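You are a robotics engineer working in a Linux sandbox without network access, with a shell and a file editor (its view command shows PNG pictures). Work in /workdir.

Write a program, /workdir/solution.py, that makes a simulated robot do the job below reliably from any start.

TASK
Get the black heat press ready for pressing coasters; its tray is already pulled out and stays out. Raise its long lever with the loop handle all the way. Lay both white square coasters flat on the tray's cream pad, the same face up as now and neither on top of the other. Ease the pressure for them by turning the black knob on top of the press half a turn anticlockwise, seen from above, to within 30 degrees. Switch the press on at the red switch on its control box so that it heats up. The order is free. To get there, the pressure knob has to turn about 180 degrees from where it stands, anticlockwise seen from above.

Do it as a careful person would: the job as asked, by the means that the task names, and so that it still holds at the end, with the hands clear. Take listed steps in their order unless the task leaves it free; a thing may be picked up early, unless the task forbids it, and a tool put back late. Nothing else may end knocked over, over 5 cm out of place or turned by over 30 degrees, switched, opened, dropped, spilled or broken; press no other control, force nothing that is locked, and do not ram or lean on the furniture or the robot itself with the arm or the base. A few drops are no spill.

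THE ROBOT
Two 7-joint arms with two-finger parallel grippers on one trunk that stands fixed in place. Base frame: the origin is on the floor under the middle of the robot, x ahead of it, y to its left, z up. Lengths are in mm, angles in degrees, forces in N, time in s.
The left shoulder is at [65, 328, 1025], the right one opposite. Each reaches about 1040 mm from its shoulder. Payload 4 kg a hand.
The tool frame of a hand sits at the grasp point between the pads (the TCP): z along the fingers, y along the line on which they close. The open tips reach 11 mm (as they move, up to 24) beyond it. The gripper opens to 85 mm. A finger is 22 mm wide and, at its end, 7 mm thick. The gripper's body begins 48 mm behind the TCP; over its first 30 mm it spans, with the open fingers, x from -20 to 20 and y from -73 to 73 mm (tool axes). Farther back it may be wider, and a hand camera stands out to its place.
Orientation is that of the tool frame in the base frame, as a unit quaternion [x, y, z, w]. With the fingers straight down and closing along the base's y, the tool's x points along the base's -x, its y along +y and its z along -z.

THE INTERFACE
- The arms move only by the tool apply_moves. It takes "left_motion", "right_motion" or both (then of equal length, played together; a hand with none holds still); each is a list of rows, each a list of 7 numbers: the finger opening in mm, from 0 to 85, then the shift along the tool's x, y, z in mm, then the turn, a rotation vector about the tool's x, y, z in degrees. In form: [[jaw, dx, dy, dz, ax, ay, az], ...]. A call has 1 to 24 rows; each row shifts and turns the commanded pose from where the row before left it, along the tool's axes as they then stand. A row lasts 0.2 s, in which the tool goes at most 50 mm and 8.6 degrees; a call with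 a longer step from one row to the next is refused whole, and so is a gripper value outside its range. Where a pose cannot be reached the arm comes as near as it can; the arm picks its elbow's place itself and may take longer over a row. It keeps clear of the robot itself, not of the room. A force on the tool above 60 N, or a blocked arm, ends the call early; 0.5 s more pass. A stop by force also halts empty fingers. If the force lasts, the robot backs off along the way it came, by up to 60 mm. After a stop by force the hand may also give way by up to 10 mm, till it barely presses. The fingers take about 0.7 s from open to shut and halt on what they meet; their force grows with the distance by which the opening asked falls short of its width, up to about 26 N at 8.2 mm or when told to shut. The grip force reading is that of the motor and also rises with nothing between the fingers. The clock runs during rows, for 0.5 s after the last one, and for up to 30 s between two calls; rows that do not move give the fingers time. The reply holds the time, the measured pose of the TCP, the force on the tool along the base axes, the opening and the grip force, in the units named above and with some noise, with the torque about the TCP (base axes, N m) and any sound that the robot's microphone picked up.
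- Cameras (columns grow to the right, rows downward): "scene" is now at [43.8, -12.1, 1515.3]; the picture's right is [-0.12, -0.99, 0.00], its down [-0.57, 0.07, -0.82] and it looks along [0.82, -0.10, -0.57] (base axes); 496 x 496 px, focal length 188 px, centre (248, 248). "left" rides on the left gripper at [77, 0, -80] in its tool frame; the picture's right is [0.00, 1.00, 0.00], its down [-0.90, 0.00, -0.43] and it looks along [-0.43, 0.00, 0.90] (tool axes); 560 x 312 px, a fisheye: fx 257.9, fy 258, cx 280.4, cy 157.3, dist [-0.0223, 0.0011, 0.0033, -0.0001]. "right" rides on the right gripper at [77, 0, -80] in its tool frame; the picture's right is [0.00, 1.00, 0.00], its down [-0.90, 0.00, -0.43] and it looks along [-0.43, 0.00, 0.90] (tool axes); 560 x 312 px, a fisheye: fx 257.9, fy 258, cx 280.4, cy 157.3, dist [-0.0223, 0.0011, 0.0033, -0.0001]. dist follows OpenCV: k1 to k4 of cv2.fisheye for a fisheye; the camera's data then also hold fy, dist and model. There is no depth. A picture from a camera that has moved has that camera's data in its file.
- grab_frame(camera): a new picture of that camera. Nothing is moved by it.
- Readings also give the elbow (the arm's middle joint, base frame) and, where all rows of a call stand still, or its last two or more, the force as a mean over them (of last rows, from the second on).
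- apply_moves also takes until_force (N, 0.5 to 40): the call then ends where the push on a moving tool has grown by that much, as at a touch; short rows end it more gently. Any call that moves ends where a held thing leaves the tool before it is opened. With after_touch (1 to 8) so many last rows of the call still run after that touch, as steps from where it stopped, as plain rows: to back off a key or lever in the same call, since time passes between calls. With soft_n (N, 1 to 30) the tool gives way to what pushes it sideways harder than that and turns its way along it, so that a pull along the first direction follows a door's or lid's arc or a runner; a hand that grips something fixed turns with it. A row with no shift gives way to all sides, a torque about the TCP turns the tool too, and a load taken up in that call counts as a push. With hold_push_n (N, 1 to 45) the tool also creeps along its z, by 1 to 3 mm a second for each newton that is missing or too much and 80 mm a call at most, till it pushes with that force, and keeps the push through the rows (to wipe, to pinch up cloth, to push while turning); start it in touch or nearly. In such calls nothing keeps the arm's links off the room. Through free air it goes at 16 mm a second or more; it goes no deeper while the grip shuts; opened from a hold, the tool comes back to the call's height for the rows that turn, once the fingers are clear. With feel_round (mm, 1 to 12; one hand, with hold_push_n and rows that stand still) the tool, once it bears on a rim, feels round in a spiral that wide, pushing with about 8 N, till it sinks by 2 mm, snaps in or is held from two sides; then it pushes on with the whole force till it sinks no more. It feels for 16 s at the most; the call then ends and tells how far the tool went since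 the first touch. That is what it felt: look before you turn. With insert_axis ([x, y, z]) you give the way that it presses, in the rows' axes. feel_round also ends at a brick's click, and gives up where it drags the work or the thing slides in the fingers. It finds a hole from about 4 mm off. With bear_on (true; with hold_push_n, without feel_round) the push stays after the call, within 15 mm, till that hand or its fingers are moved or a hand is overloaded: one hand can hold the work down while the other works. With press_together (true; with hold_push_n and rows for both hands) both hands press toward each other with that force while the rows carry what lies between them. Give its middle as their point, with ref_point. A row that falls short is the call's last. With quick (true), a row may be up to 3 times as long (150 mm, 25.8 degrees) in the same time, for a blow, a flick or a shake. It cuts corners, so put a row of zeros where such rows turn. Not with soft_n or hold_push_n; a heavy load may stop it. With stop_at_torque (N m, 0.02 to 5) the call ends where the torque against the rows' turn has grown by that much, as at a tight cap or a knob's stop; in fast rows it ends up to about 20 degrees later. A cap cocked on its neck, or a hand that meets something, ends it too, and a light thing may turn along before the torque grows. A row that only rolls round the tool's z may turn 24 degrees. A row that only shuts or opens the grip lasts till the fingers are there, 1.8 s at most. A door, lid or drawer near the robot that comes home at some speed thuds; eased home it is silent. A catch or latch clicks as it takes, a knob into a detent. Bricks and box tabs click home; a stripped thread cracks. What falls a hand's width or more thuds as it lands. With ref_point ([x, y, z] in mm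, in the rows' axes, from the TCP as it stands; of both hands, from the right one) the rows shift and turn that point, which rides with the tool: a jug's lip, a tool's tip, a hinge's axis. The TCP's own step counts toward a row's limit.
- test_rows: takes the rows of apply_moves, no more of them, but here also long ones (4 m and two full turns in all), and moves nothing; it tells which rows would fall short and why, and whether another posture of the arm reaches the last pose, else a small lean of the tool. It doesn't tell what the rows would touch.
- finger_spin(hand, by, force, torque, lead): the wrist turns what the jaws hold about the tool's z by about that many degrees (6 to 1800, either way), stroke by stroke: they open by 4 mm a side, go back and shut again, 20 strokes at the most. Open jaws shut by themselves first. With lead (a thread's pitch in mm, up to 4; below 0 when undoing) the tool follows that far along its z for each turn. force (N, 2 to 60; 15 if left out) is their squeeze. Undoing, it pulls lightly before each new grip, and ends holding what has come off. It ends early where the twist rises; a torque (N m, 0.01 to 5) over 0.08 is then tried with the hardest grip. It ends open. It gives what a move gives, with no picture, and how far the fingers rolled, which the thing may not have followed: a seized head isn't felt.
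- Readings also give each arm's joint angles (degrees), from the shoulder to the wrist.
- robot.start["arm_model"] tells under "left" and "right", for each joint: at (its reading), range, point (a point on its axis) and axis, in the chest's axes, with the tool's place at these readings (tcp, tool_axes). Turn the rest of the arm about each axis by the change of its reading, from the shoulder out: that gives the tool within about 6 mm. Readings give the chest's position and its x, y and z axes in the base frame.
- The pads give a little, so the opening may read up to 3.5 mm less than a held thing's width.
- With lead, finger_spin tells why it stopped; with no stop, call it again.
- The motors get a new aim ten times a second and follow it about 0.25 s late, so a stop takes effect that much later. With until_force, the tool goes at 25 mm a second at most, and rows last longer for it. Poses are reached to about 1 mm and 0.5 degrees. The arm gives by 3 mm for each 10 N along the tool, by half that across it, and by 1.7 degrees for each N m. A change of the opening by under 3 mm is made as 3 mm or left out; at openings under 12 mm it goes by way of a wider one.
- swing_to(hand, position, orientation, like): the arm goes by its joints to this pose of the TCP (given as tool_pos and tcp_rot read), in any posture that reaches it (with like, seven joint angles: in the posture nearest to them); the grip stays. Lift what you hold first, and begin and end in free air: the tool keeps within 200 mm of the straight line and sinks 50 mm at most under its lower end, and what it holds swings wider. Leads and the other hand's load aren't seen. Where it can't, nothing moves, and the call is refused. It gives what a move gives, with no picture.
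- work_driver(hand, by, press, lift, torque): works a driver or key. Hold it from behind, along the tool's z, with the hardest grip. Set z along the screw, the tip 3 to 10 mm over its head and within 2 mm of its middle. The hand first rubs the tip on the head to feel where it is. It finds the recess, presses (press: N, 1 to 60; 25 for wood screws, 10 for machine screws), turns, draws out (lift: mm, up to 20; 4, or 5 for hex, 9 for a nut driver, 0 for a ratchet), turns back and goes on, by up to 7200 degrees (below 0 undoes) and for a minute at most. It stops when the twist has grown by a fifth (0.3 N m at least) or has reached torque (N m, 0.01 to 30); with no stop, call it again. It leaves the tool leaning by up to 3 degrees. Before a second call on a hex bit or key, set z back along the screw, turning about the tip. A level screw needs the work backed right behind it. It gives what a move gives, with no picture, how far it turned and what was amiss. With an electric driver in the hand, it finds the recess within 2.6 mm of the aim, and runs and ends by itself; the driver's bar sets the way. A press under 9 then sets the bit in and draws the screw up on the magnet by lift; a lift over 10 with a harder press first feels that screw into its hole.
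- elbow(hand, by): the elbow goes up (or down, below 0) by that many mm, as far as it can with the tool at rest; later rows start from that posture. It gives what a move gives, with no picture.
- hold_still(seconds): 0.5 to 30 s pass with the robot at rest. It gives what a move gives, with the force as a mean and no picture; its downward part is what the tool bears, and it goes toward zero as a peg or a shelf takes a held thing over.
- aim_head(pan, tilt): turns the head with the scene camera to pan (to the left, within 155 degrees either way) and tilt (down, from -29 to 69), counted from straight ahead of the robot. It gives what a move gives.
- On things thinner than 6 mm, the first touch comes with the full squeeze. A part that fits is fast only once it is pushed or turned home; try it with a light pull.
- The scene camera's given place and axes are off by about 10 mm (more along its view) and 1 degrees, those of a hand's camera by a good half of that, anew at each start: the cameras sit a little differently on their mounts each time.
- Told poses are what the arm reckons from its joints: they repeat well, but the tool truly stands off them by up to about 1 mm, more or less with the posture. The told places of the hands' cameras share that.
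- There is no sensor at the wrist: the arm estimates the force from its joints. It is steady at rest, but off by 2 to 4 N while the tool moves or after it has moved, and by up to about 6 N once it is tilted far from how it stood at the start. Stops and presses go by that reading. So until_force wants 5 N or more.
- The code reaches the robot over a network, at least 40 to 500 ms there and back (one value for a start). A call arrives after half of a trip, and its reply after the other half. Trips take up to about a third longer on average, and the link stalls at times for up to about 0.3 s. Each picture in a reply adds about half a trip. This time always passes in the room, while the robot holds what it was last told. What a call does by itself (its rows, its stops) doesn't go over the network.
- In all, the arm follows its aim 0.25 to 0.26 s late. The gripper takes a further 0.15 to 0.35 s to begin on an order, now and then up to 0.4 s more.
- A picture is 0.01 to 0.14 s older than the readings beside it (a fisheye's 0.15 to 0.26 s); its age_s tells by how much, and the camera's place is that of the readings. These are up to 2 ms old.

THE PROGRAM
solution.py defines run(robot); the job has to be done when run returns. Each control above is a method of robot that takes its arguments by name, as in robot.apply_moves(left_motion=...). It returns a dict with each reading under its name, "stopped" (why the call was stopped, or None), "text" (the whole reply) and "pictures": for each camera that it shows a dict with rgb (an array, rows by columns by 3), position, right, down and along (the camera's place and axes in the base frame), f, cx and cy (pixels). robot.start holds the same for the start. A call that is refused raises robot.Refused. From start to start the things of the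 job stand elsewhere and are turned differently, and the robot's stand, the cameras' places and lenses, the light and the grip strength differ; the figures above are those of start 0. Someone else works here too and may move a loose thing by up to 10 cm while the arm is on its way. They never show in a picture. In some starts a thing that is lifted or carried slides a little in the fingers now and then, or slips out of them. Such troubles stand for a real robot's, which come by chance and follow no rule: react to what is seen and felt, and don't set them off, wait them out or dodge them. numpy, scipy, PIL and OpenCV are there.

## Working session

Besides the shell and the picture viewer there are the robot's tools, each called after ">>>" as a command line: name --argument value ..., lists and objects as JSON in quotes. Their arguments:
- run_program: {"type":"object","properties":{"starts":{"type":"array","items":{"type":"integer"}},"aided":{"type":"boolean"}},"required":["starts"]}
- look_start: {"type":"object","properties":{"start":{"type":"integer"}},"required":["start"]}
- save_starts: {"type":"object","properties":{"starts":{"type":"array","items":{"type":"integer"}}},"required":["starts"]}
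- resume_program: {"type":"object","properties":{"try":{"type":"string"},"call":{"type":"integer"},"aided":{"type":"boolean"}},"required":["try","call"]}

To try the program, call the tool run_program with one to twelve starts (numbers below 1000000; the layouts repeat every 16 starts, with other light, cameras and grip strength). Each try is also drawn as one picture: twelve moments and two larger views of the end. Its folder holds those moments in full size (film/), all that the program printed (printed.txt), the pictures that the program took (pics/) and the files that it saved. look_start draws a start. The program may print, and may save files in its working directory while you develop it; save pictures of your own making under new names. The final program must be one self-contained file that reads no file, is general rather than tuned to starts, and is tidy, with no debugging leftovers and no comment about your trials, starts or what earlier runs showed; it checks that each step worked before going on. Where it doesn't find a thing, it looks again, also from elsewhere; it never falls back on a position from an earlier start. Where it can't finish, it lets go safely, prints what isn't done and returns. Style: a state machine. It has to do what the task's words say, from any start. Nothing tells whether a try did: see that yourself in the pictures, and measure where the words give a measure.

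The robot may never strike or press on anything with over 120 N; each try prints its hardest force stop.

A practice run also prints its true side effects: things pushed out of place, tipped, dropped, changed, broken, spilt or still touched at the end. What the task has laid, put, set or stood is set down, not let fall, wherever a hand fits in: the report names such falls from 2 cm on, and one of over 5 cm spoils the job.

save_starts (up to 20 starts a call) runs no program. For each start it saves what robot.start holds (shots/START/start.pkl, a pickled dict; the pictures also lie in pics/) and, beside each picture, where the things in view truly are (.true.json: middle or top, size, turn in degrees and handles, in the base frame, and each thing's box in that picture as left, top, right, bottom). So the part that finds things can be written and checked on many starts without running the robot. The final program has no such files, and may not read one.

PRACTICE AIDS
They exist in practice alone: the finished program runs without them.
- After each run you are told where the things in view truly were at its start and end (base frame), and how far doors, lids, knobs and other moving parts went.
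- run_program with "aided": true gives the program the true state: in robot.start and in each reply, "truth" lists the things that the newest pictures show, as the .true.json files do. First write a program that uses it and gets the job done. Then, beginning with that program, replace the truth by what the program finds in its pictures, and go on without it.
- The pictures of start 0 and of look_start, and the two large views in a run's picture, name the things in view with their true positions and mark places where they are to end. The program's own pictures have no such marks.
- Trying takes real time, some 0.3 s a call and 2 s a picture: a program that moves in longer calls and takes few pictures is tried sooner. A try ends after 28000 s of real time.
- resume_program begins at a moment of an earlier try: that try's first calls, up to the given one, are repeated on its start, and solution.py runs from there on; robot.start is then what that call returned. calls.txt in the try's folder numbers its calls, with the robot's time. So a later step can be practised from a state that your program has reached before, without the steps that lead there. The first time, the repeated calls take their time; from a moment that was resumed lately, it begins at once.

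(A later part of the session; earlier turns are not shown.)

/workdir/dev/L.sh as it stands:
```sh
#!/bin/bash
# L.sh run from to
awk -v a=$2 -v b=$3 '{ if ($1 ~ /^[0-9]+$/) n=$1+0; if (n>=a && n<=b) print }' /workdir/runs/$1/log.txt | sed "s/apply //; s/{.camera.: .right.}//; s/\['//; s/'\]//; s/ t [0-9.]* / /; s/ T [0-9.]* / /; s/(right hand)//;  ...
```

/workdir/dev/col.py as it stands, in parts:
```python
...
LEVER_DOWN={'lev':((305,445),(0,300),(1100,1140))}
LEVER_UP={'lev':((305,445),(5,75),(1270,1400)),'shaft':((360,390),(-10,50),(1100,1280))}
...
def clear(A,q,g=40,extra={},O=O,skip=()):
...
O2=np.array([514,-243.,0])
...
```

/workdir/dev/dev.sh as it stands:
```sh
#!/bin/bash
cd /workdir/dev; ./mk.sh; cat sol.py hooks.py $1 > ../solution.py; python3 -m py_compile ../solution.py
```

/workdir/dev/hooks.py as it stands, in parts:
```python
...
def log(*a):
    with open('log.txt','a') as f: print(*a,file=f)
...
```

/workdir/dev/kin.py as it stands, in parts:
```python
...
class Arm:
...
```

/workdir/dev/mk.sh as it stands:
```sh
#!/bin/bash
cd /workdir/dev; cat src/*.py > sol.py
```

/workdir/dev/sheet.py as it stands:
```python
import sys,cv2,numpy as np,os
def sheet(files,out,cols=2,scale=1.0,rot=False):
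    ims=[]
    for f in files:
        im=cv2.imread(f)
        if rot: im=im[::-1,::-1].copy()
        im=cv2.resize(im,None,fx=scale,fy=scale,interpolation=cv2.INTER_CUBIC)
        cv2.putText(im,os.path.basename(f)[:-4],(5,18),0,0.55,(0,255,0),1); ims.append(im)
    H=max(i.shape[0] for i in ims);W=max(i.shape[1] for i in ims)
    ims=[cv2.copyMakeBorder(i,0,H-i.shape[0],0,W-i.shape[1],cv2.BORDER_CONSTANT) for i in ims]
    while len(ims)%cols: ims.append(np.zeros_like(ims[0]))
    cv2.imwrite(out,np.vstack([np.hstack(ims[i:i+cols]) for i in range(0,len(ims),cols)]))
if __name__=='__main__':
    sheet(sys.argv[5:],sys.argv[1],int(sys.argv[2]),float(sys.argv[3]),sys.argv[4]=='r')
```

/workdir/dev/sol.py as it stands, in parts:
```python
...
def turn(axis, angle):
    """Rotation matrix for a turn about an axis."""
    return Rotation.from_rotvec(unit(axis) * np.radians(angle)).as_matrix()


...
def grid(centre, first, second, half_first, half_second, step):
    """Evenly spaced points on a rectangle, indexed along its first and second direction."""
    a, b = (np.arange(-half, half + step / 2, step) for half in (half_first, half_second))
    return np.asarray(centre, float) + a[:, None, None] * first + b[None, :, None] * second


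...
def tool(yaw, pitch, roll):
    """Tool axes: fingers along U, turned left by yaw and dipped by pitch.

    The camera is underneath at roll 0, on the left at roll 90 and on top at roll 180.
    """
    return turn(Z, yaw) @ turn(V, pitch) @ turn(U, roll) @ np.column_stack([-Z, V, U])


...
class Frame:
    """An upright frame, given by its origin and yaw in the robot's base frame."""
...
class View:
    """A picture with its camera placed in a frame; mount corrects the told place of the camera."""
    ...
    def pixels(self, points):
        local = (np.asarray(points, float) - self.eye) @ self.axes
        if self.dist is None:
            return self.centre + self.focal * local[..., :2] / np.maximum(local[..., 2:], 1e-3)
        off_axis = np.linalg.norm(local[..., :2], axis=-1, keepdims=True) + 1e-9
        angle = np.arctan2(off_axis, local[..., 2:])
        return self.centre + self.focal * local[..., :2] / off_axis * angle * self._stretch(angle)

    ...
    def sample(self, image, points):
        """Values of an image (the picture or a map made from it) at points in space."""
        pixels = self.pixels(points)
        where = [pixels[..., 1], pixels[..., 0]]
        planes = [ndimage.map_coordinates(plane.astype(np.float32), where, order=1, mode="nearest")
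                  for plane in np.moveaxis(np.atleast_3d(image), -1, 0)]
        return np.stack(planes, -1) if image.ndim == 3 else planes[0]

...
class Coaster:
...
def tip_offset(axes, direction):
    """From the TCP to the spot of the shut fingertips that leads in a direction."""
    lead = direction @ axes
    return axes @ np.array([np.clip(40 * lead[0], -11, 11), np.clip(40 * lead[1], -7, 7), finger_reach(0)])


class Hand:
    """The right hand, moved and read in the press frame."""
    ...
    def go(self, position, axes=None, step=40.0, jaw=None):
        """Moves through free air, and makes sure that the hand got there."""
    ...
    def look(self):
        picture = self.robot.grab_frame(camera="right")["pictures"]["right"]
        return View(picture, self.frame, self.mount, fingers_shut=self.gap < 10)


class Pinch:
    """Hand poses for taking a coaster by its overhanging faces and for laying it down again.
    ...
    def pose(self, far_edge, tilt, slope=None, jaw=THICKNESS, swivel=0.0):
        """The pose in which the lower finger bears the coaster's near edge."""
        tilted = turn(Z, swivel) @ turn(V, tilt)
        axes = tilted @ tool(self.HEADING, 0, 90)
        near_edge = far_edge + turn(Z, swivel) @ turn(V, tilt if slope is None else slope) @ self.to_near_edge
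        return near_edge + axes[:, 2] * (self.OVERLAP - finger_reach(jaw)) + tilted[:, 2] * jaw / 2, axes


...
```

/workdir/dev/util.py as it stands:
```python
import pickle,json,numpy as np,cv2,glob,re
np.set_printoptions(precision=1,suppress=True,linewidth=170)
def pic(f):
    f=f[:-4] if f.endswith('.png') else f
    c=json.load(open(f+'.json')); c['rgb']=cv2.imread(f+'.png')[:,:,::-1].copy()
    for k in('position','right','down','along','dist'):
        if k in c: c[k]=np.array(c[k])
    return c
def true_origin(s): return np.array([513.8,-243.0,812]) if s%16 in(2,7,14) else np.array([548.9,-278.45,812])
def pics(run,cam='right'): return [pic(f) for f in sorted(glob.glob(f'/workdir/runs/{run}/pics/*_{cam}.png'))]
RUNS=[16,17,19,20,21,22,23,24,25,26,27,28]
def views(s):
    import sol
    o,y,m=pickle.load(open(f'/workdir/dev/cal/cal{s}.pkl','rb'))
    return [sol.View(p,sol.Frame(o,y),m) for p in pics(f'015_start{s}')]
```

```bash
cd /workdir/runs/019_start100; ls pics | grep right.png | tail -24 | tr '\n' ' '; ls film; ../../dev/L.sh 019_start100 260 274 | cut -c1-120 | grep -v PIC
```

```text
246_right.png 255_right.png 258_right.png 268_right.png 271_right.png 280_right.png 282_right.png 289_right.png 294_right.png 296_right.png 299_right.png 302_right.png 308_right.png 311_right.png 313_right.png 316_right.png 322_right.png 325_right.png 327_right.png 330_right.png 336_right.png 339_right.png 341_right.png 344_right.png 00_0s.png
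01_26s.png
02_57s.png
03_83s.png
04_108s.png
05_142s.png
06_191s.png
07_239s.png
08_300s.png
09_373s.png
10_484s.png
11_586s.png
260 withdraw:663 5 [175.3 205.4 307.5] yp 0 0 F [1.6 0.1 2.5] g 85.2 q [4,25,-24,137,20,-68,87] stops so far: 3,the hard
261 withdraw:671 2 [175.7 205.4 307. ] yp 0 0 F [1.4 0.3 2.6] g 84.8 q [4,25,-24,137,20,-68,87] stops so far: 3,the hard
262 raise_lever:740 9 [130.6 199. 220.5] yp -6 60 F [0.6 0.6 1.6] g 84.8 q [-19,26,-69,103,40,42,64] stops so far: 3,the
263 raise_lever:741 swing 0 [227.2 205.3 307. ] yp 0 0 F [1.1 0.1 1.4] g 84.8 q [-20,81,-100,128,166,64,-3] stops so far
264 read_lever:730 2 [227.2 205.3 307.1] yp 0 0 F [ 1.2 -0.1 1.4] g 84.8 q [-20,81,-100,128,166,64,-3] stops so far: 3,t
 lever_angle -> None
266 read_lever:730 17 [226.5 150.8 427.9] yp 0 0 F [1.1 1.1 1.7] g 84.8 q [-25,78,-120,115,140,57,-17] stops so far: 3,t
 lever_angle -> None
268 read_lever:730 17 [227.7 34.3 489.7] yp 0 0 F [1.5 0.6 2.8] g 84.8 q [-28,82,-134,97,119,51,-23] stops so far: 3,the
 lever_angle -> None
270 read_lever:730 24 [226.7 190.6 366.1] yp 0 0 F [ 1.2 -0.2 3.8] g 84.8 q [-22,78,-110,123,154,61,-11] stops so far: 3
271 read_lever:730 8 [226.9 205.8 306.1] yp 0 0 F [ 0.6 -0.8 3.5] g 84.8 q [-21,80,-99,128,166,64,-4] stops so far: 3,th
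 lever_angle -> None
TROUBLE Task.LEVER The lever's loop is not in sight.
273 withdraw:663 6 [176.8 205.5 306.8] yp 0 0 F [2.3 0.2 2.3] g 85.2 q [-25,78,-101,136,164,68,-6] stops so far: 3,the h
274 withdraw:671 2 [177.2 205.5 306.7] yp 0 0 F [2.3 0.2 2.2] g 84.8 q [-25,78,-101,136,164,68,-6] stops so far: 3,the h
```

```bash
cd /workdir/runs/019_start100/pics; python3 ../../../dev/sheet.py /workdir/dev/a.png 3 0.8 n 255_right.png 258_right.png 294_right.png 302_right.png 308_right.png $(ls *_right.png | sed -n 9p)
```

```text
(no output)
```

View /workdir/dev/a.png

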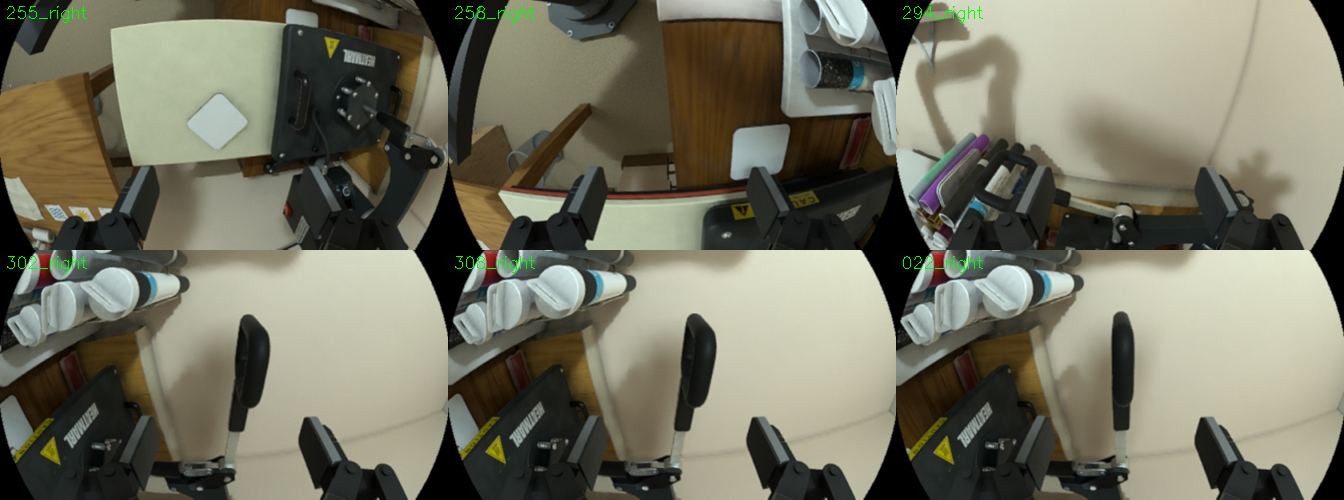

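```bash
cd /workdir/runs/019_start100/pics; python3 ../../../dev/sheet.py /workdir/dev/a.png 3 0.8 n 268_right.png 280_right.png 282_right.png; cat ../../../dev/kin.py ../../../dev/col.py; grep -c . ../log.txt; grep "heard" ../log.txt | cut -c1-40
```

```text
import numpy as np,pickle
from scipy.spatial.transform import Rotation as Rot
from geo import O,F
from lib import frame,unit,rv,cam_pose
S=pickle.load(open('/workdir/shots/0/start.pkl','rb'))
def rod(a,t):
    K=np.array([[0,-a[2],a[1]],[a[2],0,-a[0]],[-a[1],a[0],0]]); return np.eye(3)+np.sin(t)*K+(1-np.cos(t))*K@K
class Arm:
    def __init__(s,h,O=O):
        m=S['arm_model'][h]; c=np.array(S['chest position'])
        s.q0=np.array(m['at']); s.lim=np.array(m['range'])
        s.pt=(np.array(m['point'])+c-O)@F; s.ax=np.array([unit(a) for a in m['axis']])@F
        s.tcp=(np.array(m['tcp'])+c-O)@F; s.R=F.T@np.array(m['tool_axes']).T
    def fk(s,q):
        R=np.eye(3);t=np.zeros(3);P=[];A=[]
        for i in range(7):
            P.append(R@s.pt[i]+t);A.append(R@s.ax[i])
            r=rod(s.ax[i],np.radians(q[i]-s.q0[i])); t=t+R@(s.pt[i]-r@s.pt[i]); R=R@r
        return R@s.tcp+t,R@s.R,np.array(P),np.array(A)
    def ik(s,p,R,q,lim=True,it=60):
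        q=np.array(q,float)
        for _ in range(it):
            a,B,P,A=s.fk(q); e=np.r_[(p-a)/300,Rot.from_matrix(R@B.T).as_rotvec()]
            if np.linalg.norm(e)<1e-3: return q,True
            J=np.r_[np.cross(A,a-P).T/300,A.T]
            dq=J.T@np.linalg.solve(J@J.T+1e-3*np.eye(6),e); dq*=min(1,.4/np.abs(dq).max())
            q+=np.degrees(dq)
            if lim: q=np.clip(q,s.lim[:,0],s.lim[:,1])
        return q,False
    def all(s,p,R,n=150,seed=0):
        g=np.random.default_rng(seed); out=[]
        for _ in range(n):
            q,ok=s.ik(np.array(p,float),R,g.uniform(s.lim[:,0],s.lim[:,1]))
            if ok: out.append(q)
        return out
from kin import *
BOX={'cab':((155,600),(-270,338),(0,720)),'pink':((150,600),(345,378),(0,712)),'tray':((-135,250),(-152,152),(765,812)),
'platen':((185,565),(-152,152),(812,885)),'phandle':((215,250),(-50,50),(850,935)),'table':((312,900),(225,1500),(743,758)),'rolls':((265,650),(262,520),(770,1052)),
'desk':((-1300,-225),(-600,55),(700,750)),'wall':((-165,900),(-900,-322),(0,2500)),'wall2':((-1500,-165),(-900,-520),(0,2500)),'plug':((-10,30),(-330,-285),(1120,1185)),
'cord':((-10,250),(-330,-285),(975,1010)),'box':((195,322),(-245,-128),(918,1000)),'box2':((195,322),(-245,-195),(1000,1113)),'arm':((345,405),(-250,20),(850,1120)),'back':((640,900),(-400,1500),(0,2500))}
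LEVER_DOWN={'lev':((305,445),(0,300),(1100,1140))}
LEVER_UP={'lev':((305,445),(5,75),(1270,1400)),'shaft':((360,390),(-10,50),(1100,1280))}
def boxd(P,b):
    b=np.array(b,float); d=np.maximum(b[:,0]-P,P-b[:,1]); return np.linalg.norm(np.maximum(d,0),axis=-1)+np.minimum(d.max(-1),0)
def hand(g):
    S=[]
    k=g/85
    for sg in(-1,1):
        S+=[(0,sg*(30+43*k-12),-20-12*k,13),(0,sg*(50+6*k),-57-22*k,14),(0,sg*(40+24*k),-40-15*k,13)]
    S+=[(0,0,-70,25),(0,0,-110,39),(0,0,-140,39),(0,0,-175,39),(0,0,-210,39),(0,0,-260,42),(83,0,-92,22),(55,0,-108,12),(-42,0,-97,20),(66,30,-160,18),(66,-30,-160,18),(66,0,-160,18)]
    return np.array(S,float)
def spheres(A,q,g=40):
    p,R,P,_=A.fk(q); H=hand(g); C=[p+H[:,:3]@R.T]; r=[H[:,3]]; n=['hand']*len(H)
    for a,b,rad,nm in((1,3,50,'upper'),(3,5,47,'fore')):
        t=np.linspace(0,1,8)[:,None]; C.append(P[a]*(1-t)+P[b]*t); r.append(np.full(8,rad)); n+=[nm]*8
    return np.vstack(C),np.concatenate(r),n
def clear(A,q,g=40,extra={},O=O,skip=()):
    C,r,n=spheres(A,q,g); out={}
    for k,b in {**BOX,**extra}.items():
        if k in skip: continue
        d=boxd(C,b)-r; i=d.argmin(); out[k+':'+n[i]]=d[i]
    B=O+C@F.T; m=np.array([x!='upper' for x in n])
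    d=(boxd(B,((-90,163),(-490,490),(720,740)))-r); out['plate']=d.min()
    for y in(330,-330):
        d=np.where(m,boxd(B,((60,60),(y,y),(740,1030)))-r-50,999); out['base%d'%y]=d.min()
    out['mast']=(boxd(B,((-50,0),(-15,15),(740,1500)))-r).min(); out['head']=(boxd(B,((-50,70),(-60,60),(1470,1570)))-r).min()
    return out
def margin(A,q): return np.minimum(q-A.lim[:,0],A.lim[:,1]-q)
def dirv(yaw,pitch):
    y,p=np.radians([yaw,pitch]); return np.array([np.cos(y)*np.cos(p),np.sin(y)*np.cos(p),-np.sin(p)])
def tool(yaw,pitch,roll):
    "roll 0: camera below/behind, +90: camera on +v (left), 180: on top"
    return rv((0,0,1),yaw)@rv((0,1,0),pitch)@rv((1,0,0),roll)@frame((1,0,0),(0,0,-1))
def arc(A,p,R,q,step=4):
    "self-motion manifold through q"
    out=[q]
    for sg in(1,-1):
        x=q.copy(); prev=None
        for _ in range(120):
            a,B,P,Ax=A.fk(x); J=np.r_[np.cross(Ax,a-P).T/300,Ax.T]; n=np.linalg.svd(J)[2][-1]
            if prev is None: n=n*sg*np.sign(n[np.abs(n).argmax()])
            elif n@prev<0: n=-n
            prev=n; x,ok=A.ik(p,R,x+n*step*2,lim=False)
            if not ok or margin(A,x).min()<0: break
            out.append(x) if sg>0 else out.insert(0,x)
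    return out
def best(A,p,R,g=40,extra={},O=O,skip=(),n=30,top=3):
    p=np.array(p,float); res=[]; seen=[]
    for q in A.all(p,R,n):
        if any(np.abs(q-s).max()<12 for s in seen): continue
        ar=arc(A,p,R,q); seen+=ar
        sc=[]
        for x in ar:
            c=clear(A,x,g,extra,O,skip); arm={k:v for k,v in c.items() if not k.endswith('hand')}
            sc.append((min(min(arm.values())/2.5,margin(A,x).min()),x,c))
        res.append(max(sc,key=lambda t:t[0]))
    res.sort(key=lambda t:-t[0])
    for s,x,c in res[:top]:
        print('    %.0f'%s,np.round(x).astype(int).tolist(),'el',A.fk(x)[2][3].round(),{k:round(v) for k,v in sorted(c.items(),key=lambda t:t[1])[:4]})
    return res
O2=np.array([514,-243.,0])
def fam(A,p,R,g=40,extra={},O=O,skip=(),seed=(0,60,-75,100,100,70,0),show=1,wrist=1):
    p=np.array(p,float); gen=np.random.default_rng(0); res=[]; seen=[]
    for i in range(14):
        q0=np.array(seed,float)+(i>0)*gen.normal(0,1,7)*[25,15,40,20,60,20,80]
        q,ok=A.ik(p,R,np.clip(q0,A.lim[:,0],A.lim[:,1]))
        if not ok or any(np.abs(q-s).max()<12 for s in seen): continue
        ar=arc(A,p,R,q); seen+=ar
        for x in ar:
            if x[1]<5 or x[5]*wrist<0: continue
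            c=clear(A,x,g,extra,O,skip); arm={k:v for k,v in c.items() if not k.endswith('hand')}
            res.append((min(min(arm.values())/2.5,margin(A,x).min(),30)-np.abs(x-seed)[:3].sum()*.03,x,c))
    res.sort(key=lambda t:-t[0])
    if not res: print('    none'); return None
    for s,x,c in res[:show]:
        print('    %.0f'%margin(A,x).min(),np.round(x).astype(int).tolist(),'el',A.fk(x)[2][3].round(),{k:round(v) for k,v in sorted(c.items(),key=lambda t:t[1])[:4]})
    return res[0][1]
430
27 ['ease_lever_home:763'] apply 8 t 57.
244 ['push_rocker:979'] apply 16 t 459.7
```

View /workdir/dev/a.png

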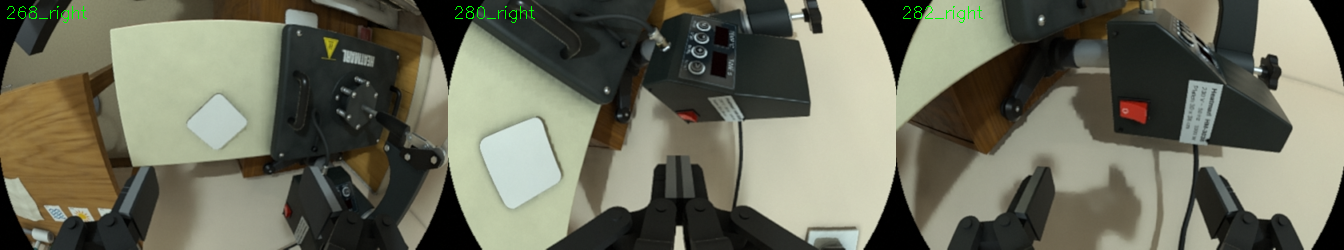

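```bash
cd /workdir/runs/019_start100/film; python3 - <<'E'
import cv2,glob,numpy as np
ims=[]
for f in sorted(glob.glob('*.png'))[2:11]:
    im=cv2.imread(f); s=im.shape[0]/496; im=im[int(140*s):int(330*s),int(130*s):int(330*s)]; im=cv2.resize(im,(260,247)); cv2.putText(im,f[:-4],(3,14),0,.5,(0,255,0)); ims.append(im)
ims.append(ims[0]*0)
cv2.imwrite('/workdir/dev/a.png',np.vstack([np.hstack(ims[:5]),np.hstack(ims[5:])]))
E
/workdir/dev/L.sh 019_start100 24 36
```

```text
24 ease_lever_home:763 8 [321.1 48.2 491.8] yp 0 0 F [2.2 5.3 1.7] g 29.2 q [-17,80,-128,84,124,46,-18]
25 ease_lever_home:763 8 [321. 42.6 493.1] yp 0 0 F [3. 5.8 2.1] g 29.2 q [-18,80,-128,83,122,46,-18]
26 ease_lever_home:763 8 [320.9 35.1 494.4] yp 0 0 F [2.5 6.2 1.7] g 29.2 q [-18,81,-128,83,122,45,-19]
27 ease_lever_home:763 8 [321. 30.1 495.1] yp 0 0 F [2.6 6.1 0.6] g 29.2 q [-18,81,-129,82,120,45,-19] heard: thud
28 ease_lever_home:763 8 [321.2 29.6 494.8] yp 1 0 F [-0.7 11.4 -2.6] g 30.5 q [-18,81,-130,81,120,45,-19]
29 raise_lever:751 1 [320.4 31.8 500.3] yp 1 -1 F [1.3 0.1 0.9] g 55.5 q [-18,80,-129,81,120,45,-19]
30 raise_lever:752 5 [227.4 23.5 482.6] yp -1 1 F [1.1 0. 3. ] g 55.5 q [-29,82,-132,96,118,51,-24]
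31 raise_lever:752 2 [226.9 34.5 491.4] yp 0 0 F [ 1.1 -0.6 2.3] g 55.5 q [-29,81,-132,97,118,50,-24]
32 read_lever:730 2 [227.6 34.9 491.4] yp 0 0 F [ 1.2 -0.6 2.5] g 85.2 q [-29,81,-132,97,118,50,-23]
33 read_lever:731 PIC 
 lever_angle -> 75.375
34 turn_knob:788 swing 0 [ 329.3 -172.1 385.4] yp -45 22 F [1.5 2.5 3.5] g 85.2 q [-9,56,-75,56,109,53,-62]
35 turn_knob:790 2 [ 329.4 -172. 384.9] yp -45 22 F [1. 2.4 3.7] g 85.2 q [-8,56,-74,56,109,54,-63]
36 read_knob:778 PIC 
 find_knob -> (array([ 377. ,-218.5, 346. ]),-92.23900834626612)
```

View /workdir/dev/a.png

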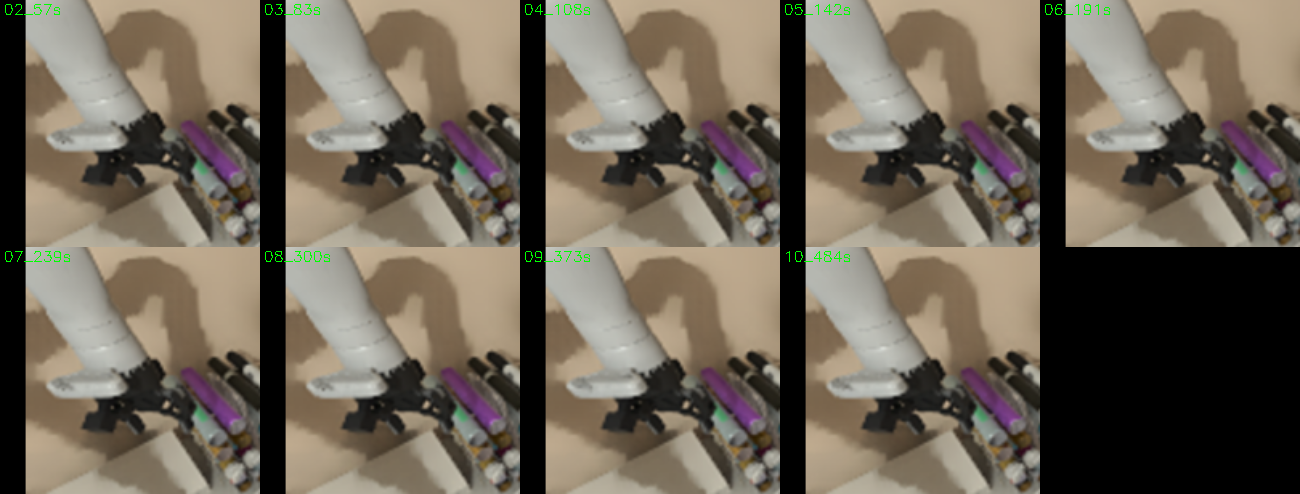

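```bash
cd /workdir/runs/019_start100/film; python3 - <<'E'
import cv2,glob,numpy as np
ims=[]
for f in sorted(glob.glob('*.png'))[2:12]:
    im=cv2.imread(f); H,W=im.shape[:2]; x0=(W-H)//2; s=H/496; im=im[int(150*s):int(310*s),x0+int(150*s):x0+int(310*s)]; im=cv2.resize(im,(200,200)); cv2.putText(im,f[:-4],(3,14),0,.5,(0,255,0)); ims.append(im)
cv2.imwrite('/workdir/dev/a.png',np.vstack([np.hstack(ims[:5]),np.hstack(ims[5:])]))
E
```

```text
(no output)
```

View /workdir/dev/a.png

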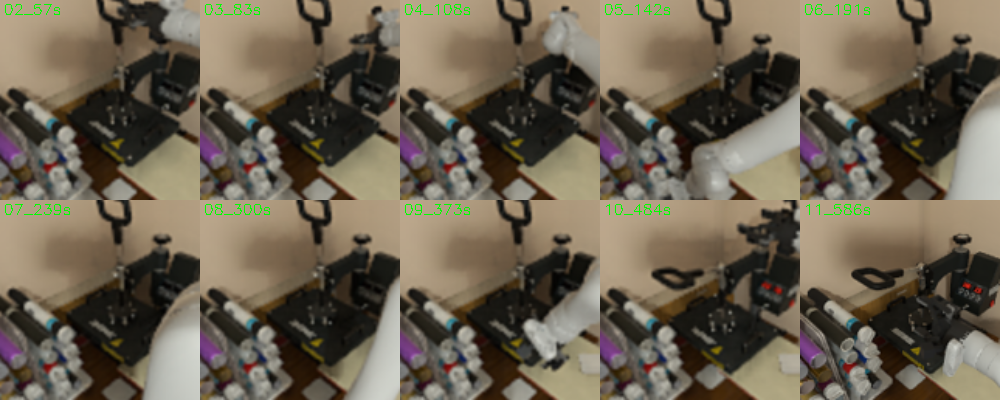

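```bash
cd /workdir; grep measure_pad runs/019_start100/log.txt | tail -1; for s in 100 101 102 103 104 105 106 107 108 109 110 111; do echo -n "$s: "; grep -A3 "find_coaster.*PIC" runs/019_start$s/log.txt | grep cand | awk '{gsub(/[][]/,""); printf "(%d,%d) ",$2,$3}' | tr ' ' '\n' | awk '!s[$0]++' | tr '\n' ' '; echo; done; cat > /tmp/x.py <<'E'
def run(robot):
    hand=Hand(robot); hand.frame=Frame(np.array([548.9, -278.4,  811.7]),44.6)
    for p,a in (((150,240,10),tool(-5,80,90)),((170,250,-30),tool(-30,50,90)),((190,250,-50),tool(-45,40,150)),((150,240,-50),tool(-30,35,180)),((200,260,-30),tool(-10,55,180))):
        try: hand.go(p,a,step=20)
        except Trouble as t: print(t)
        print(hand.position,[round(x) for x in hand.reply['right_joint angles']]); hand.look()
E
cd dev; ./dev.sh /tmp/x.py
```

```text
    measure_pad -> (Frame(origin=array([ 546.5, -278.4,  809.4]), yaw=np.float64(44.48533111325167)), array([-5.1, -1.8,  2.9, -0.5,  0.7, -0.2]))
100: (217,174) (182,290) (170,291) (172,291) (215,174) (292,144) (293,144) (292,146) 
101: (202,296) (170,291) (217,176) (217,174) (172,264) 
102: (256,291) (172,290) (218,174) (172,266) 
103: (223,281) (172,281) (281,165) (197,263) (170,266) 
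104: (221,299) (175,288) (217,176) (176,290) (218,177) (173,288) (173,287) (217,174) (173,264) (172,264) 
105: (239,293) (170,288) (217,176) (170,267) 
106: (251,296) (172,288) (217,174) (218,174) (175,264) (176,263) (170,267) (170,266) 
107: (221,281) (173,281) (266,173) (173,279) (266,171) (184,261) (172,266) 
108: (253,291) (172,288) (287,170) (289,170) (202,267) (173,266) 
109: (206,294) (172,290) (217,174) (218,174) (169,266) 
110: (218,176) (185,288) (218,174) (172,288) (173,266) 
111: (221,281) (172,281) (203,165) (172,264) 
```

>>> resume_program --try "019_start100" --call 208

```text
start 100: the program ran to its end; ended at 401 s after 10 calls; force stops 0; side effects: none; picture: runs/020_start100/film.png
truly, at the start (base frame, mm): heat press lever middle [704.0, 98.0, 1115.0], turned to -0.0 degrees (shut 0.0, open 75.0); blank coaster middle [537.0, 112.0, 722.0], turned -134.0 degrees; heat press pad top [549.0, -279.0, 812.0], turned -45.0 degrees; blank coaster middle [580.0, 0.0, 722.0], turned -45.0 degrees; pressure knob middle [969.0, -170.0, 1145.0], turned to -0.0 degrees (shut -270.0, open 270.0); red power switch middle [839.0, -292.0, 937.0], turned to -0.0 degrees (shut 0.0, open 22.0); pearl vinyl roll middle [545.0, 401.0, 1018.0], turned -45.0 degrees; roll end cap middle [413.0, 269.0, 908.0], turned -45.0 degrees; opal vinyl roll middle [582.0, 365.0, 1021.0], turned -45.0 degrees; pale vinyl roll middle [541.0, 398.0, 965.0], turned -45.0 degrees; roll end cap middle [451.0, 233.0, 909.0], turned -45.0 degrees; bronze vinyl roll middle [577.0, 361.0, 965.0], turned -45.0 degrees; glitter gold vinyl roll middle [529.0, 385.0, 908.0], turned -45.0 degrees; satin black vinyl roll middle [634.0, 302.0, 1027.0], turned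 -45.0 degrees; roll end cap middle [555.0, 140.0, 1027.0], turned -45.0 degrees; glitter purple vinyl roll middle [567.0, 350.0, 909.0], turned -45.0 degrees
truly, at the end (base frame, mm): heat press lever middle [797.0, 4.0, 1259.0], turned to 75.0 degrees (shut 0.0, open 75.0); blank coaster middle [634.0, -269.0, 814.0], turned -93.0 degrees; heat press pad top [549.0, -279.0, 812.0], turned -45.0 degrees; blank coaster middle [654.0, 31.0, 722.0], turned -44.0 degrees; pressure knob middle [969.0, -170.0, 1145.0], turned to -178.3 degrees (shut -270.0, open 270.0); roll end cap middle [509.0, 168.0, 857.0], turned -45.0 degrees; roll end cap middle [553.0, 134.0, 911.0], turned -45.0 degrees; roll end cap middle [507.0, 174.0, 917.0], turned -45.0 degrees; pearl vinyl roll middle [545.0, 401.0, 1018.0], turned -45.0 degrees; roll end cap middle [546.0, 136.0, 973.0], turned -45.0 degrees; roll end cap middle [451.0, 233.0, 909.0], turned -45.0 degrees; roll end cap middle [413.0, 269.0, 908.0], turned -45.0 degrees; opal vinyl roll middle [582.0, 365.0, 1021.0], turned -45.0 degrees; pale vinyl roll middle [541.0, 398.0, 965.0], turned -45.0 degrees; glitter black vinyl roll middle [667.0, 252.0, 803.0], turned -45.0 degrees; bronze vinyl roll middle [577.0, 361.0, 965.0], turned -45.0 degrees
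truly, parts that move: heat press lever turns from 0 (shut) to 75 (open) degrees: -0 at the start, -0 to 75 on the way, 75 at the end; pressure knob turns from -270 (shut) to 270 (open) degrees: -0 at the start, -178.5 to 0.5 on the way, -178.3 at the end; red power switch turns from 0 (shut) to 22 (open) degrees: -0 at the start, -0 to -0 on the way, -0 at the end; heat press tray slides from 0 (shut) to 310 (open) mm: 310 at the start, 310 to 310 on the way, 310 at the end; heat press minus key slides from 0 (shut) to 2 (open) mm: -0 at the start, -0 to -0 on the way, -0 at the end; toggle link turns from -3 (shut) to 140 (open) degrees: -0 at the start, -0 to 132.8 on the way, 132.7 at the end; heat press swing arm turns from 0 (shut) to 46 (open) degrees: -0 at the start, -0 to -0 on the way, -0 at the end; tray runners slides from -2 (shut) to 160 (open) mm: 155 at the start, 155 to 155 on the way, 155 at the end
[150.4 239.7  10.3] [7, 51, -52, 96, 55, 50, 49]
[168.9 251.1 -30.3] [28, 51, -32, 118, 118, 48, -49]
[190.6 249.4 -50.3] [32, 66, -42, 110, 116, 77, -118]
[149.7 239.8 -50. ] [24, 70, -42, 128, 139, 87, -152]
[200.5 260.3 -29.5] [12, 56, -46, 112, 117, 39, -106]
```

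```bash
cd /workdir/runs/020_start100/pics; ls *right.png | tr '\n' ' '; python3 ../../../dev/sheet.py /workdir/dev/a.png 2 1.25 r $(ls *right.png | tail -4)
```

```text
247_right.png 249_right.png 252_right.png 254_right.png 256_right.png 258_right.png 
```

View /workdir/dev/a.png

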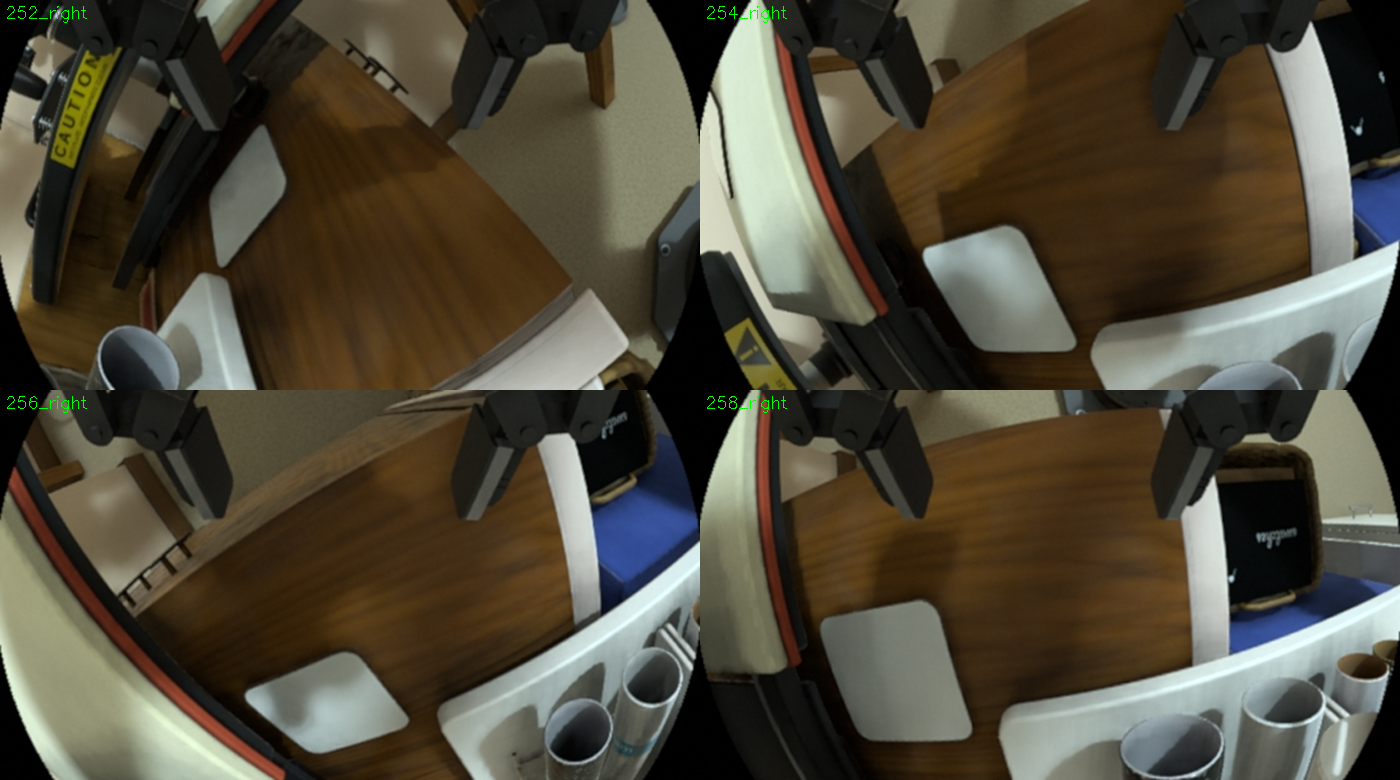

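```bash
cd /workdir/dev; cat > t.py <<'E'
from util import *
import sol
from sol import U,V,Z
F=sol.Frame(np.array([546.5, -278.4,  809.4]),44.485); m=np.array([-5.1, -1.8,  2.9, -0.5,  0.7, -0.2])
P=lambda n:sol.View(pic(f'/workdir/runs/020_start100/pics/{n:03d}_right.png'),F,m)
ims=[]
for n in (252,254):
    v=P(n); g=sol.grid((300,170,-90),-U,-V,160,180,.8); im=v.sample(v.rgb,g); im=(255*(im/255)**.6).astype(np.uint8)[:,:,::-1].copy()
    for u in range(150,451,50): y=int((460-u)/.8); cv2.line(im,(0,y),(8,y),(0,255,0)); cv2.putText(im,str(u),(10,y+4),0,.35,(0,255,0))
    for w in range(0,351,50): x=int((350-w)/.8); cv2.line(im,(x,0),(x,400),(0,155,0)); cv2.putText(im,str(w),(x,12),0,.35,(0,255,0))
    ims.append(im)
top=np.hstack(ims); ims=[]
for n,lo,hi in ((252,0,1),(254,0,1)):
    v=P(n); im=(255*(v.rgb/255)**.6).astype(np.uint8)[:,:,::-1].copy(); S=top.shape[1]/2/330
    im=cv2.resize(im,None,fx=S,fy=S,interpolation=cv2.INTER_CUBIC)
    for b,c in ((((-135,252),(-152,152),(-47,0)),(0,255,0)),(((185,565),(-152,152),(48,88)),(255,255,0)),(((312,600),(225,500),(-69,-54)),(0,0,255))):
        for ax in range(3):
            o=[i for i in range(3) if i!=ax]
            for a in b[o[0]]:
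                for bb in b[o[1]]:
                    if ax!=1 and (a if o[0]==1 else bb) in(-152,500): continue
                    p=np.zeros((40,3)); p[:,ax]=np.linspace(*b[ax],40); p[:,o[0]]=a; p[:,o[1]]=bb
                    for x in (v.pixels(p)+.5)*S-.5:
                        if abs(x).max()<2000: cv2.circle(im,(int(x[0]),int(x[1])),1,c,-1)
    ims.append(im[::-1,::-1][:,:top.shape[1]//2])
bot=np.hstack(ims); cv2.imwrite('a.png',np.vstack([top[:,:bot.shape[1]],bot]))
E
python3 t.py
```

```text
(no output)
```

View /workdir/dev/a.png

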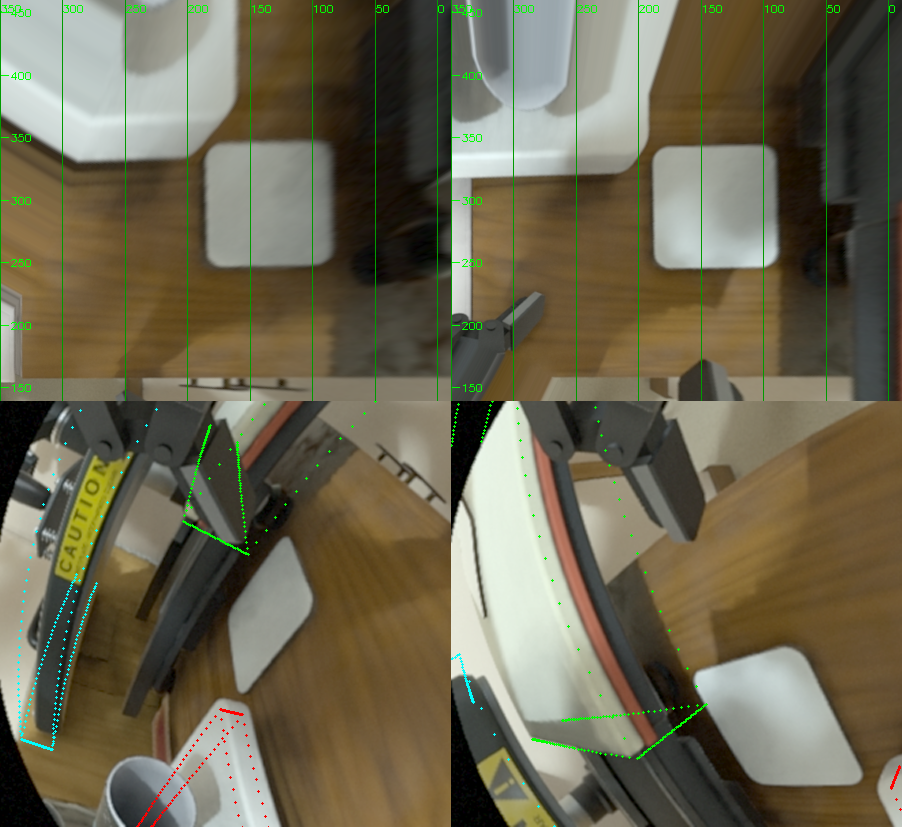

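```bash
cd /workdir/dev; cat > t.py <<'E'
from util import *
import sol
from sol import *
SH={1:np.array([-379,306,213.]),2:np.array([-379,256,213.])}
def d(p,a): w=p-310*a[:,2]; return [round(np.linalg.norm(w-s)) for s in SH.values()]
print('limit',d(np.array([72.1,169.2,80.8]),tool(-17,39,90)),d(np.array([69.7,161.6,80.8]),tool(-16,40,90)))
for yaw in(0,20):
  c=Coaster(np.array([170,266,-87.]),yaw); P=Pinch(c,157)
  for sw,tilt in((25,42),(35,42),(35,46)):
    for spot in((45,-70),(35,64),(50,64)):
        fw=turn(Z,sw)@U; e=np.array([*spot,0])+(P.half_span-6)*fw
        way=[(np.array([225,266,15]),0),(np.array([200,215,15]),0),(np.array([200,130,15]),0),(np.array([160,115,15]),10),(e+15*Z,sw)]
        L=[]
        for (a,s),(b,t) in zip(way,way[1:]):
            pa,ra=P.pose(a,tilt,swivel=s); pb,rb=P.pose(b,tilt,swivel=t)
            L.append(np.min([d(pa+(pb-pa)*k,turn(Z,(t-s)*k)@ra) for k in np.linspace(0,1,11)],0).tolist())
        p,r=P.pose(e,tilt,17,30,sw)
        print(yaw,sw,tilt,spot,L,d(p-40*fw,r),d(p-40*fw+120*Z,r))
E
python3 t.py
```

```text
limit [239, 230] [244, 232]
0 25 42 (45, -70) [[304, 313], [302, 302], [274, 256], [274, 256]] [404, 356] [427, 382]
0 25 42 (35, 64) [[304, 313], [302, 302], [274, 256], [266, 234]] [274, 228] [306, 266]
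0 25 42 (50, 64) [[304, 313], [302, 302], [274, 256], [270, 241]] [280, 235] [311, 272]
0 35 42 (45, -70) [[304, 313], [302, 302], [274, 256], [274, 256]] [459, 411] [479, 433]
0 35 42 (35, 64) [[304, 313], [302, 302], [274, 256], [272, 245]] [328, 281] [355, 312]
0 35 42 (50, 64) [[304, 313], [302, 302], [274, 256], [273, 249]] [333, 287] [360, 318]
0 35 46 (45, -70) [[326, 335], [325, 325], [294, 278], [294, 276]] [455, 407] [478, 433]
0 35 46 (35, 64) [[326, 335], [325, 325], [294, 278], [288, 261]] [325, 279] [357, 316]
0 35 46 (50, 64) [[326, 335], [325, 325], [294, 278], [291, 266]] [331, 286] [362, 322]
20 25 42 (45, -70) [[298, 307], [296, 296], [270, 251], [270, 251]] [404, 357] [428, 383]
20 25 42 (35, 64) [[298, 307], [296, 296], [270, 251], [265, 235]] [274, 228] [308, 268]
20 25 42 (50, 64) [[298, 307], [296, 296], [270, 251], [268, 241]] [280, 235] [313, 274]
20 35 42 (45, -70) [[298, 307], [296, 296], [270, 251], [270, 251]] [459, 411] [480, 434]
20 35 42 (35, 64) [[298, 307], [296, 296], [270, 251], [269, 243]] [328, 281] [356, 314]
20 35 42 (50, 64) [[298, 307], [296, 296], [270, 251], [270, 247]] [333, 287] [361, 319]
20 35 46 (45, -70) [[321, 330], [320, 320], [290, 274], [290, 274]] [455, 407] [479, 434]
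20 35 46 (35, 64) [[321, 330], [320, 320], [290, 274], [287, 261]] [325, 280] [358, 318]
20 35 46 (50, 64) [[321, 330], [320, 320], [290, 274], [289, 266]] [331, 286] [364, 323]
```

```bash
cd /workdir/dev; cat > sw.py <<'E'
from col import *
import re,sys,glob
def qs(run):
    out=[]
    for l in open(f'/workdir/runs/{run}/log.txt'):
        m=re.search(r"^(\d+) \[(?:'(\w+))?.*?\] (\w+) .* q (\[.*?\])",l)
        if m: out.append((int(m[1]),m[2],m[3],np.array(eval(m[4]),float)))
    return out
def path(A,a,b,Oo,ex):
    best={}
    for k in np.linspace(0,1,25):
        for n,v in clear(A,a+(b-a)*k,85,ex,Oo).items():
            if v<best.get(n,(1e9,))[0]: best[n]=(round(v),round(k,2))
    return sorted(best.items(),key=lambda t:t[1])[:3]
if __name__=='__main__':
  for run in sys.argv[1:]:
    s=int(run.split('start')[1]); Oo=O2 if s%16 in(2,7,14) else O; A=Arm('right',Oo); L=qs(run); up=False
    for a,b in zip(L,L[1:]):
        if b[1]=='turn_knob': up=True
        if b[2]=='swing': print(s,b[0],b[1],b[3].astype(int).tolist(),[(n,*map(float,v)) for n,v in path(A,a[3],b[3],Oo,LEVER_UP if up else LEVER_DOWN)])
E
python3 sw.py 019_start101 019_start103; python3 - <<'E'
from sw import *
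for Oo in(O,O2):
    A=Arm('right',Oo); print(path(A,np.array([-22,46,-95,102,68,63,43.]),np.array([-29,81,-132,97,118,50,-23.]),Oo,LEVER_UP))
E
```

```text
101 15 raise_lever [-21, 81, -100, 127, 166, 63, -3] [('lev:hand', 69.0, 0.71), ('rolls:hand', 76.0, 1.0), ('platen:hand', 86.0, 0.58)]
101 34 turn_knob [-8, 56, -74, 56, 108, 53, -61] [('shaft:hand', -3.0, 0.71), ('lev:hand', 3.0, 0.5), ('arm:hand', 30.0, 0.71)]
101 72 check_pad [-30, 34, -75, 72, 32, 86, 97] [('lev:hand', 89.0, 0.12), ('box2:hand', 135.0, 0.29), ('shaft:hand', 144.0, 0.12)]
101 106 check_pad [-30, 35, -76, 72, 33, 87, 97] [('plug:hand', 44.0, 0.46), ('cord:hand', 68.0, 0.29), ('wall:hand', 72.0, 0.42)]
101 141 check_pad [-30, 35, -76, 72, 33, 87, 96] [('tray:hand', 116.0, 0.0), ('plug:hand', 119.0, 0.5), ('cord:hand', 127.0, 0.46)]
101 143 switch_on [-49, 48, -82, 119, 125, 44, -25] [('plug:hand', 128.0, 0.62), ('box2:hand', 128.0, 0.75), ('box:hand', 146.0, 1.0)]
101 154 raise_lever [-41, 30, -66, 96, 67, -22, -27] [('lev:hand', 75.0, 0.75), ('rolls:hand', 114.0, 0.04), ('shaft:hand', 122.0, 0.58)]
101 158 check_pad [-31, 35, -76, 72, 32, 87, 97] [('lev:hand', 90.0, 0.12), ('shaft:hand', 143.0, 0.12), ('box2:hand', 143.0, 0.58)]
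103 15 raise_lever [-13, 78, -99, 130, 165, 73, -6] [('lev:hand', 72.0, 0.71), ('rolls:hand', 77.0, 1.0), ('platen:hand', 92.0, 0.58)]
103 34 turn_knob [-7, 54, -74, 62, 111, 58, -68] [('lev:hand', -1.0, 0.5), ('shaft:hand', 0.0, 0.71), ('arm:hand', 28.0, 0.71)]
103 73 check_pad [-31, 35, -84, 77, 35, 87, 88] [('lev:hand', 91.0, 0.12), ('box2:hand', 136.0, 0.33), ('shaft:hand', 146.0, 0.12)]
103 106 check_pad [-31, 35, -84, 78, 35, 87, 88] [('plug:hand', 47.0, 0.42), ('cord:hand', 63.0, 0.33), ('wall:hand', 81.0, 0.42)]
103 161 switch_on [-46, 46, -84, 125, 126, 50, -32] [('box:hand', 142.0, 0.83), ('box2:hand', 146.0, 0.96), ('phandle:hand', 159.0, 0.71)]
103 172 raise_lever [-34, 21, -56, 101, 59, -28, -27] [('lev:hand', 73.0, 0.79), ('rolls:hand', 104.0, 0.5), ('shaft:hand', 117.0, 0.67)]
[('lev:hand', (70, np.float64(0.71))), ('rolls:hand', (110, np.float64(0.04))), ('shaft:hand', (128, np.float64(0.75)))]
[('lev:hand', (70, np.float64(0.67))), ('shaft:hand', (122, np.float64(0.62))), ('rolls:hand', (143, np.float64(0.04)))]
```

```bash
cd /workdir/dev; cat > t.py <<'E'
from util import *
import sol,itertools
from sol import *
OB=np.array([((-135,-152,-28),(255,152,0)),((-135,-115,-92),(560,115,0)),((185,-152,45),(565,152,95)),((312,222,-72),(900,900,-50)),((275,258,-50),(900,900,260)),((155,-270,-800),(900,380,-92))],float)
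B=[(0,0,0,12)]+[(0,s*y,z,r) for s in(-1,1) for y,z,r in((18,-20,13),(40,-40,13),(50,-57,14))]+[(0,0,-70,25),(0,0,-110,39),(0,0,-150,39),(0,0,-190,39),(0,0,-250,44),(83,0,-92,22),(-42,0,-97,20),(66,30,-160,18),(66,-30,-160,18)]
B=np.array(B,float)
def clr(P,ax):
    C=(np.asarray(P)[...,None,:]+B[:,:3]@ax.T)[...,None,:]
    d=np.maximum(OB[:,0]-C,C-OB[:,1]); d=np.linalg.norm(np.maximum(d,0),axis=-1)+np.minimum(d.max(-1),0)-B[:,3,None]
    return d.min((-1,-2))
print('knock',clr([237,177,-35],tool(-15,62,90)),clr([239,176,-36],tool(-20,59,90)),'ok',clr([251,200,-64],tool(-15,62,90)),clr([251,200,-51],tool(-15,62,90)),clr([231,200,9],tool(-15,62,90)))
us=np.arange(170,341,10); vs=np.arange(150,231,5)
S=np.array([[(u,v,-87) for v in vs] for u in us],float)
res={}
for y,p,r in itertools.product(range(-70,1,10),range(30,71,8),(90,120,150,180)):
    ax=tool(y,p,r); c=S-tip_offset(ax,-Z)
    res[y,p,r]=np.minimum.reduce([clr(c,ax),clr(c+12*Z,ax),clr(c+12*Z-30*ax[:,2],ax),clr(c+12*Z-60*ax[:,2],ax)])
allb=np.max(list(res.values()),0)
print('best of all'); print('   ',vs); 
for u,row in zip(us,allb): print(u,np.clip(row,-9,20).astype(int))
have=res[(-20,62,90)]>7
for i in range(3):
    k=max(res,key=lambda k:((res[k]>7)&~have).sum()+.001*np.minimum(res[k],12)[(res[k]>7)&~have].sum()); print(k,((res[k]>7)&~have).sum()); have|=res[k]>7
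print((allb>7).sum(),have.sum())
E
python3 t.py
```

```text
knock -17.142553506985507 -12.512043800052183 ok 8.9457165506969 1.8292430048563482 1.1604150140825844
best of all
    [150 155 160 165 170 175 180 185 190 195 200 205 210 215 220 225 230]
170 [14 14 16 16 18 18 19 19 20 20 20 20 20 20 20 20 20]
180 [14 14 16 16 18 18 19 19 20 20 20 20 20 20 20 20 20]
190 [14 14 16 16 18 18 19 19 20 20 20 20 20 20 20 20 20]
200 [14 14 16 16 18 18 19 19 20 20 20 20 20 20 20 20 20]
210 [14 14 16 16 18 18 19 19 19 20 20 20 20 19 20 20 20]
220 [14 14 16 16 18 18 18 19 19 19 19 19 19 19 19 19 20]
230 [14 14 14 16 16 18 16 18 18 18 19 19 19 19 19 19 20]
240 [ 9 14 14 14 14 16 16 16 17 18 18 18 19 19 19 19 19]
250 [ 9 11 10 13 14 14 14 16 16 16 16 18 18 18 19 19 19]
260 [ 3  3  8  7  7 12 14 15 15 16 16 18 18 18 18 18 18]
270 [ 0  3  4  4  7  8  8 11 13 14 15 15 16 16 17 18 18]
280 [ 0  1  1  2  5  5  5  8  7 11 15 15 15 16 16 16 16]
290 [-5 -5 -2  0  0  4  4  4  5  7  7  7 10 15 15 15 14]
300 [-7 -5 -2 -1 -3 -3  0  4  5  5  5  5 10 12 12 11 11]
310 [-9 -7 -7 -6 -6 -3 -2  2  2  2  2  5  5  5  5  4  4]
320 [-9 -6 -6 -6 -6 -2 -3 -5 -3 -2  2  3  0 -2 -4 -4 -4]
330 [-9 -5 -5 -6 -5 -2 -6 -2 -3  0 -2 -2 -4 -5 -9 -9 -9]
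340 [-2 -1 -1 -1 -1  0  0  0 -3  0 -4 -5 -4 -5 -9 -9 -9]
(-60, 30, 180) 70
(-10, 38, 120) 26
(-40, 30, 180) 14
204 193
```

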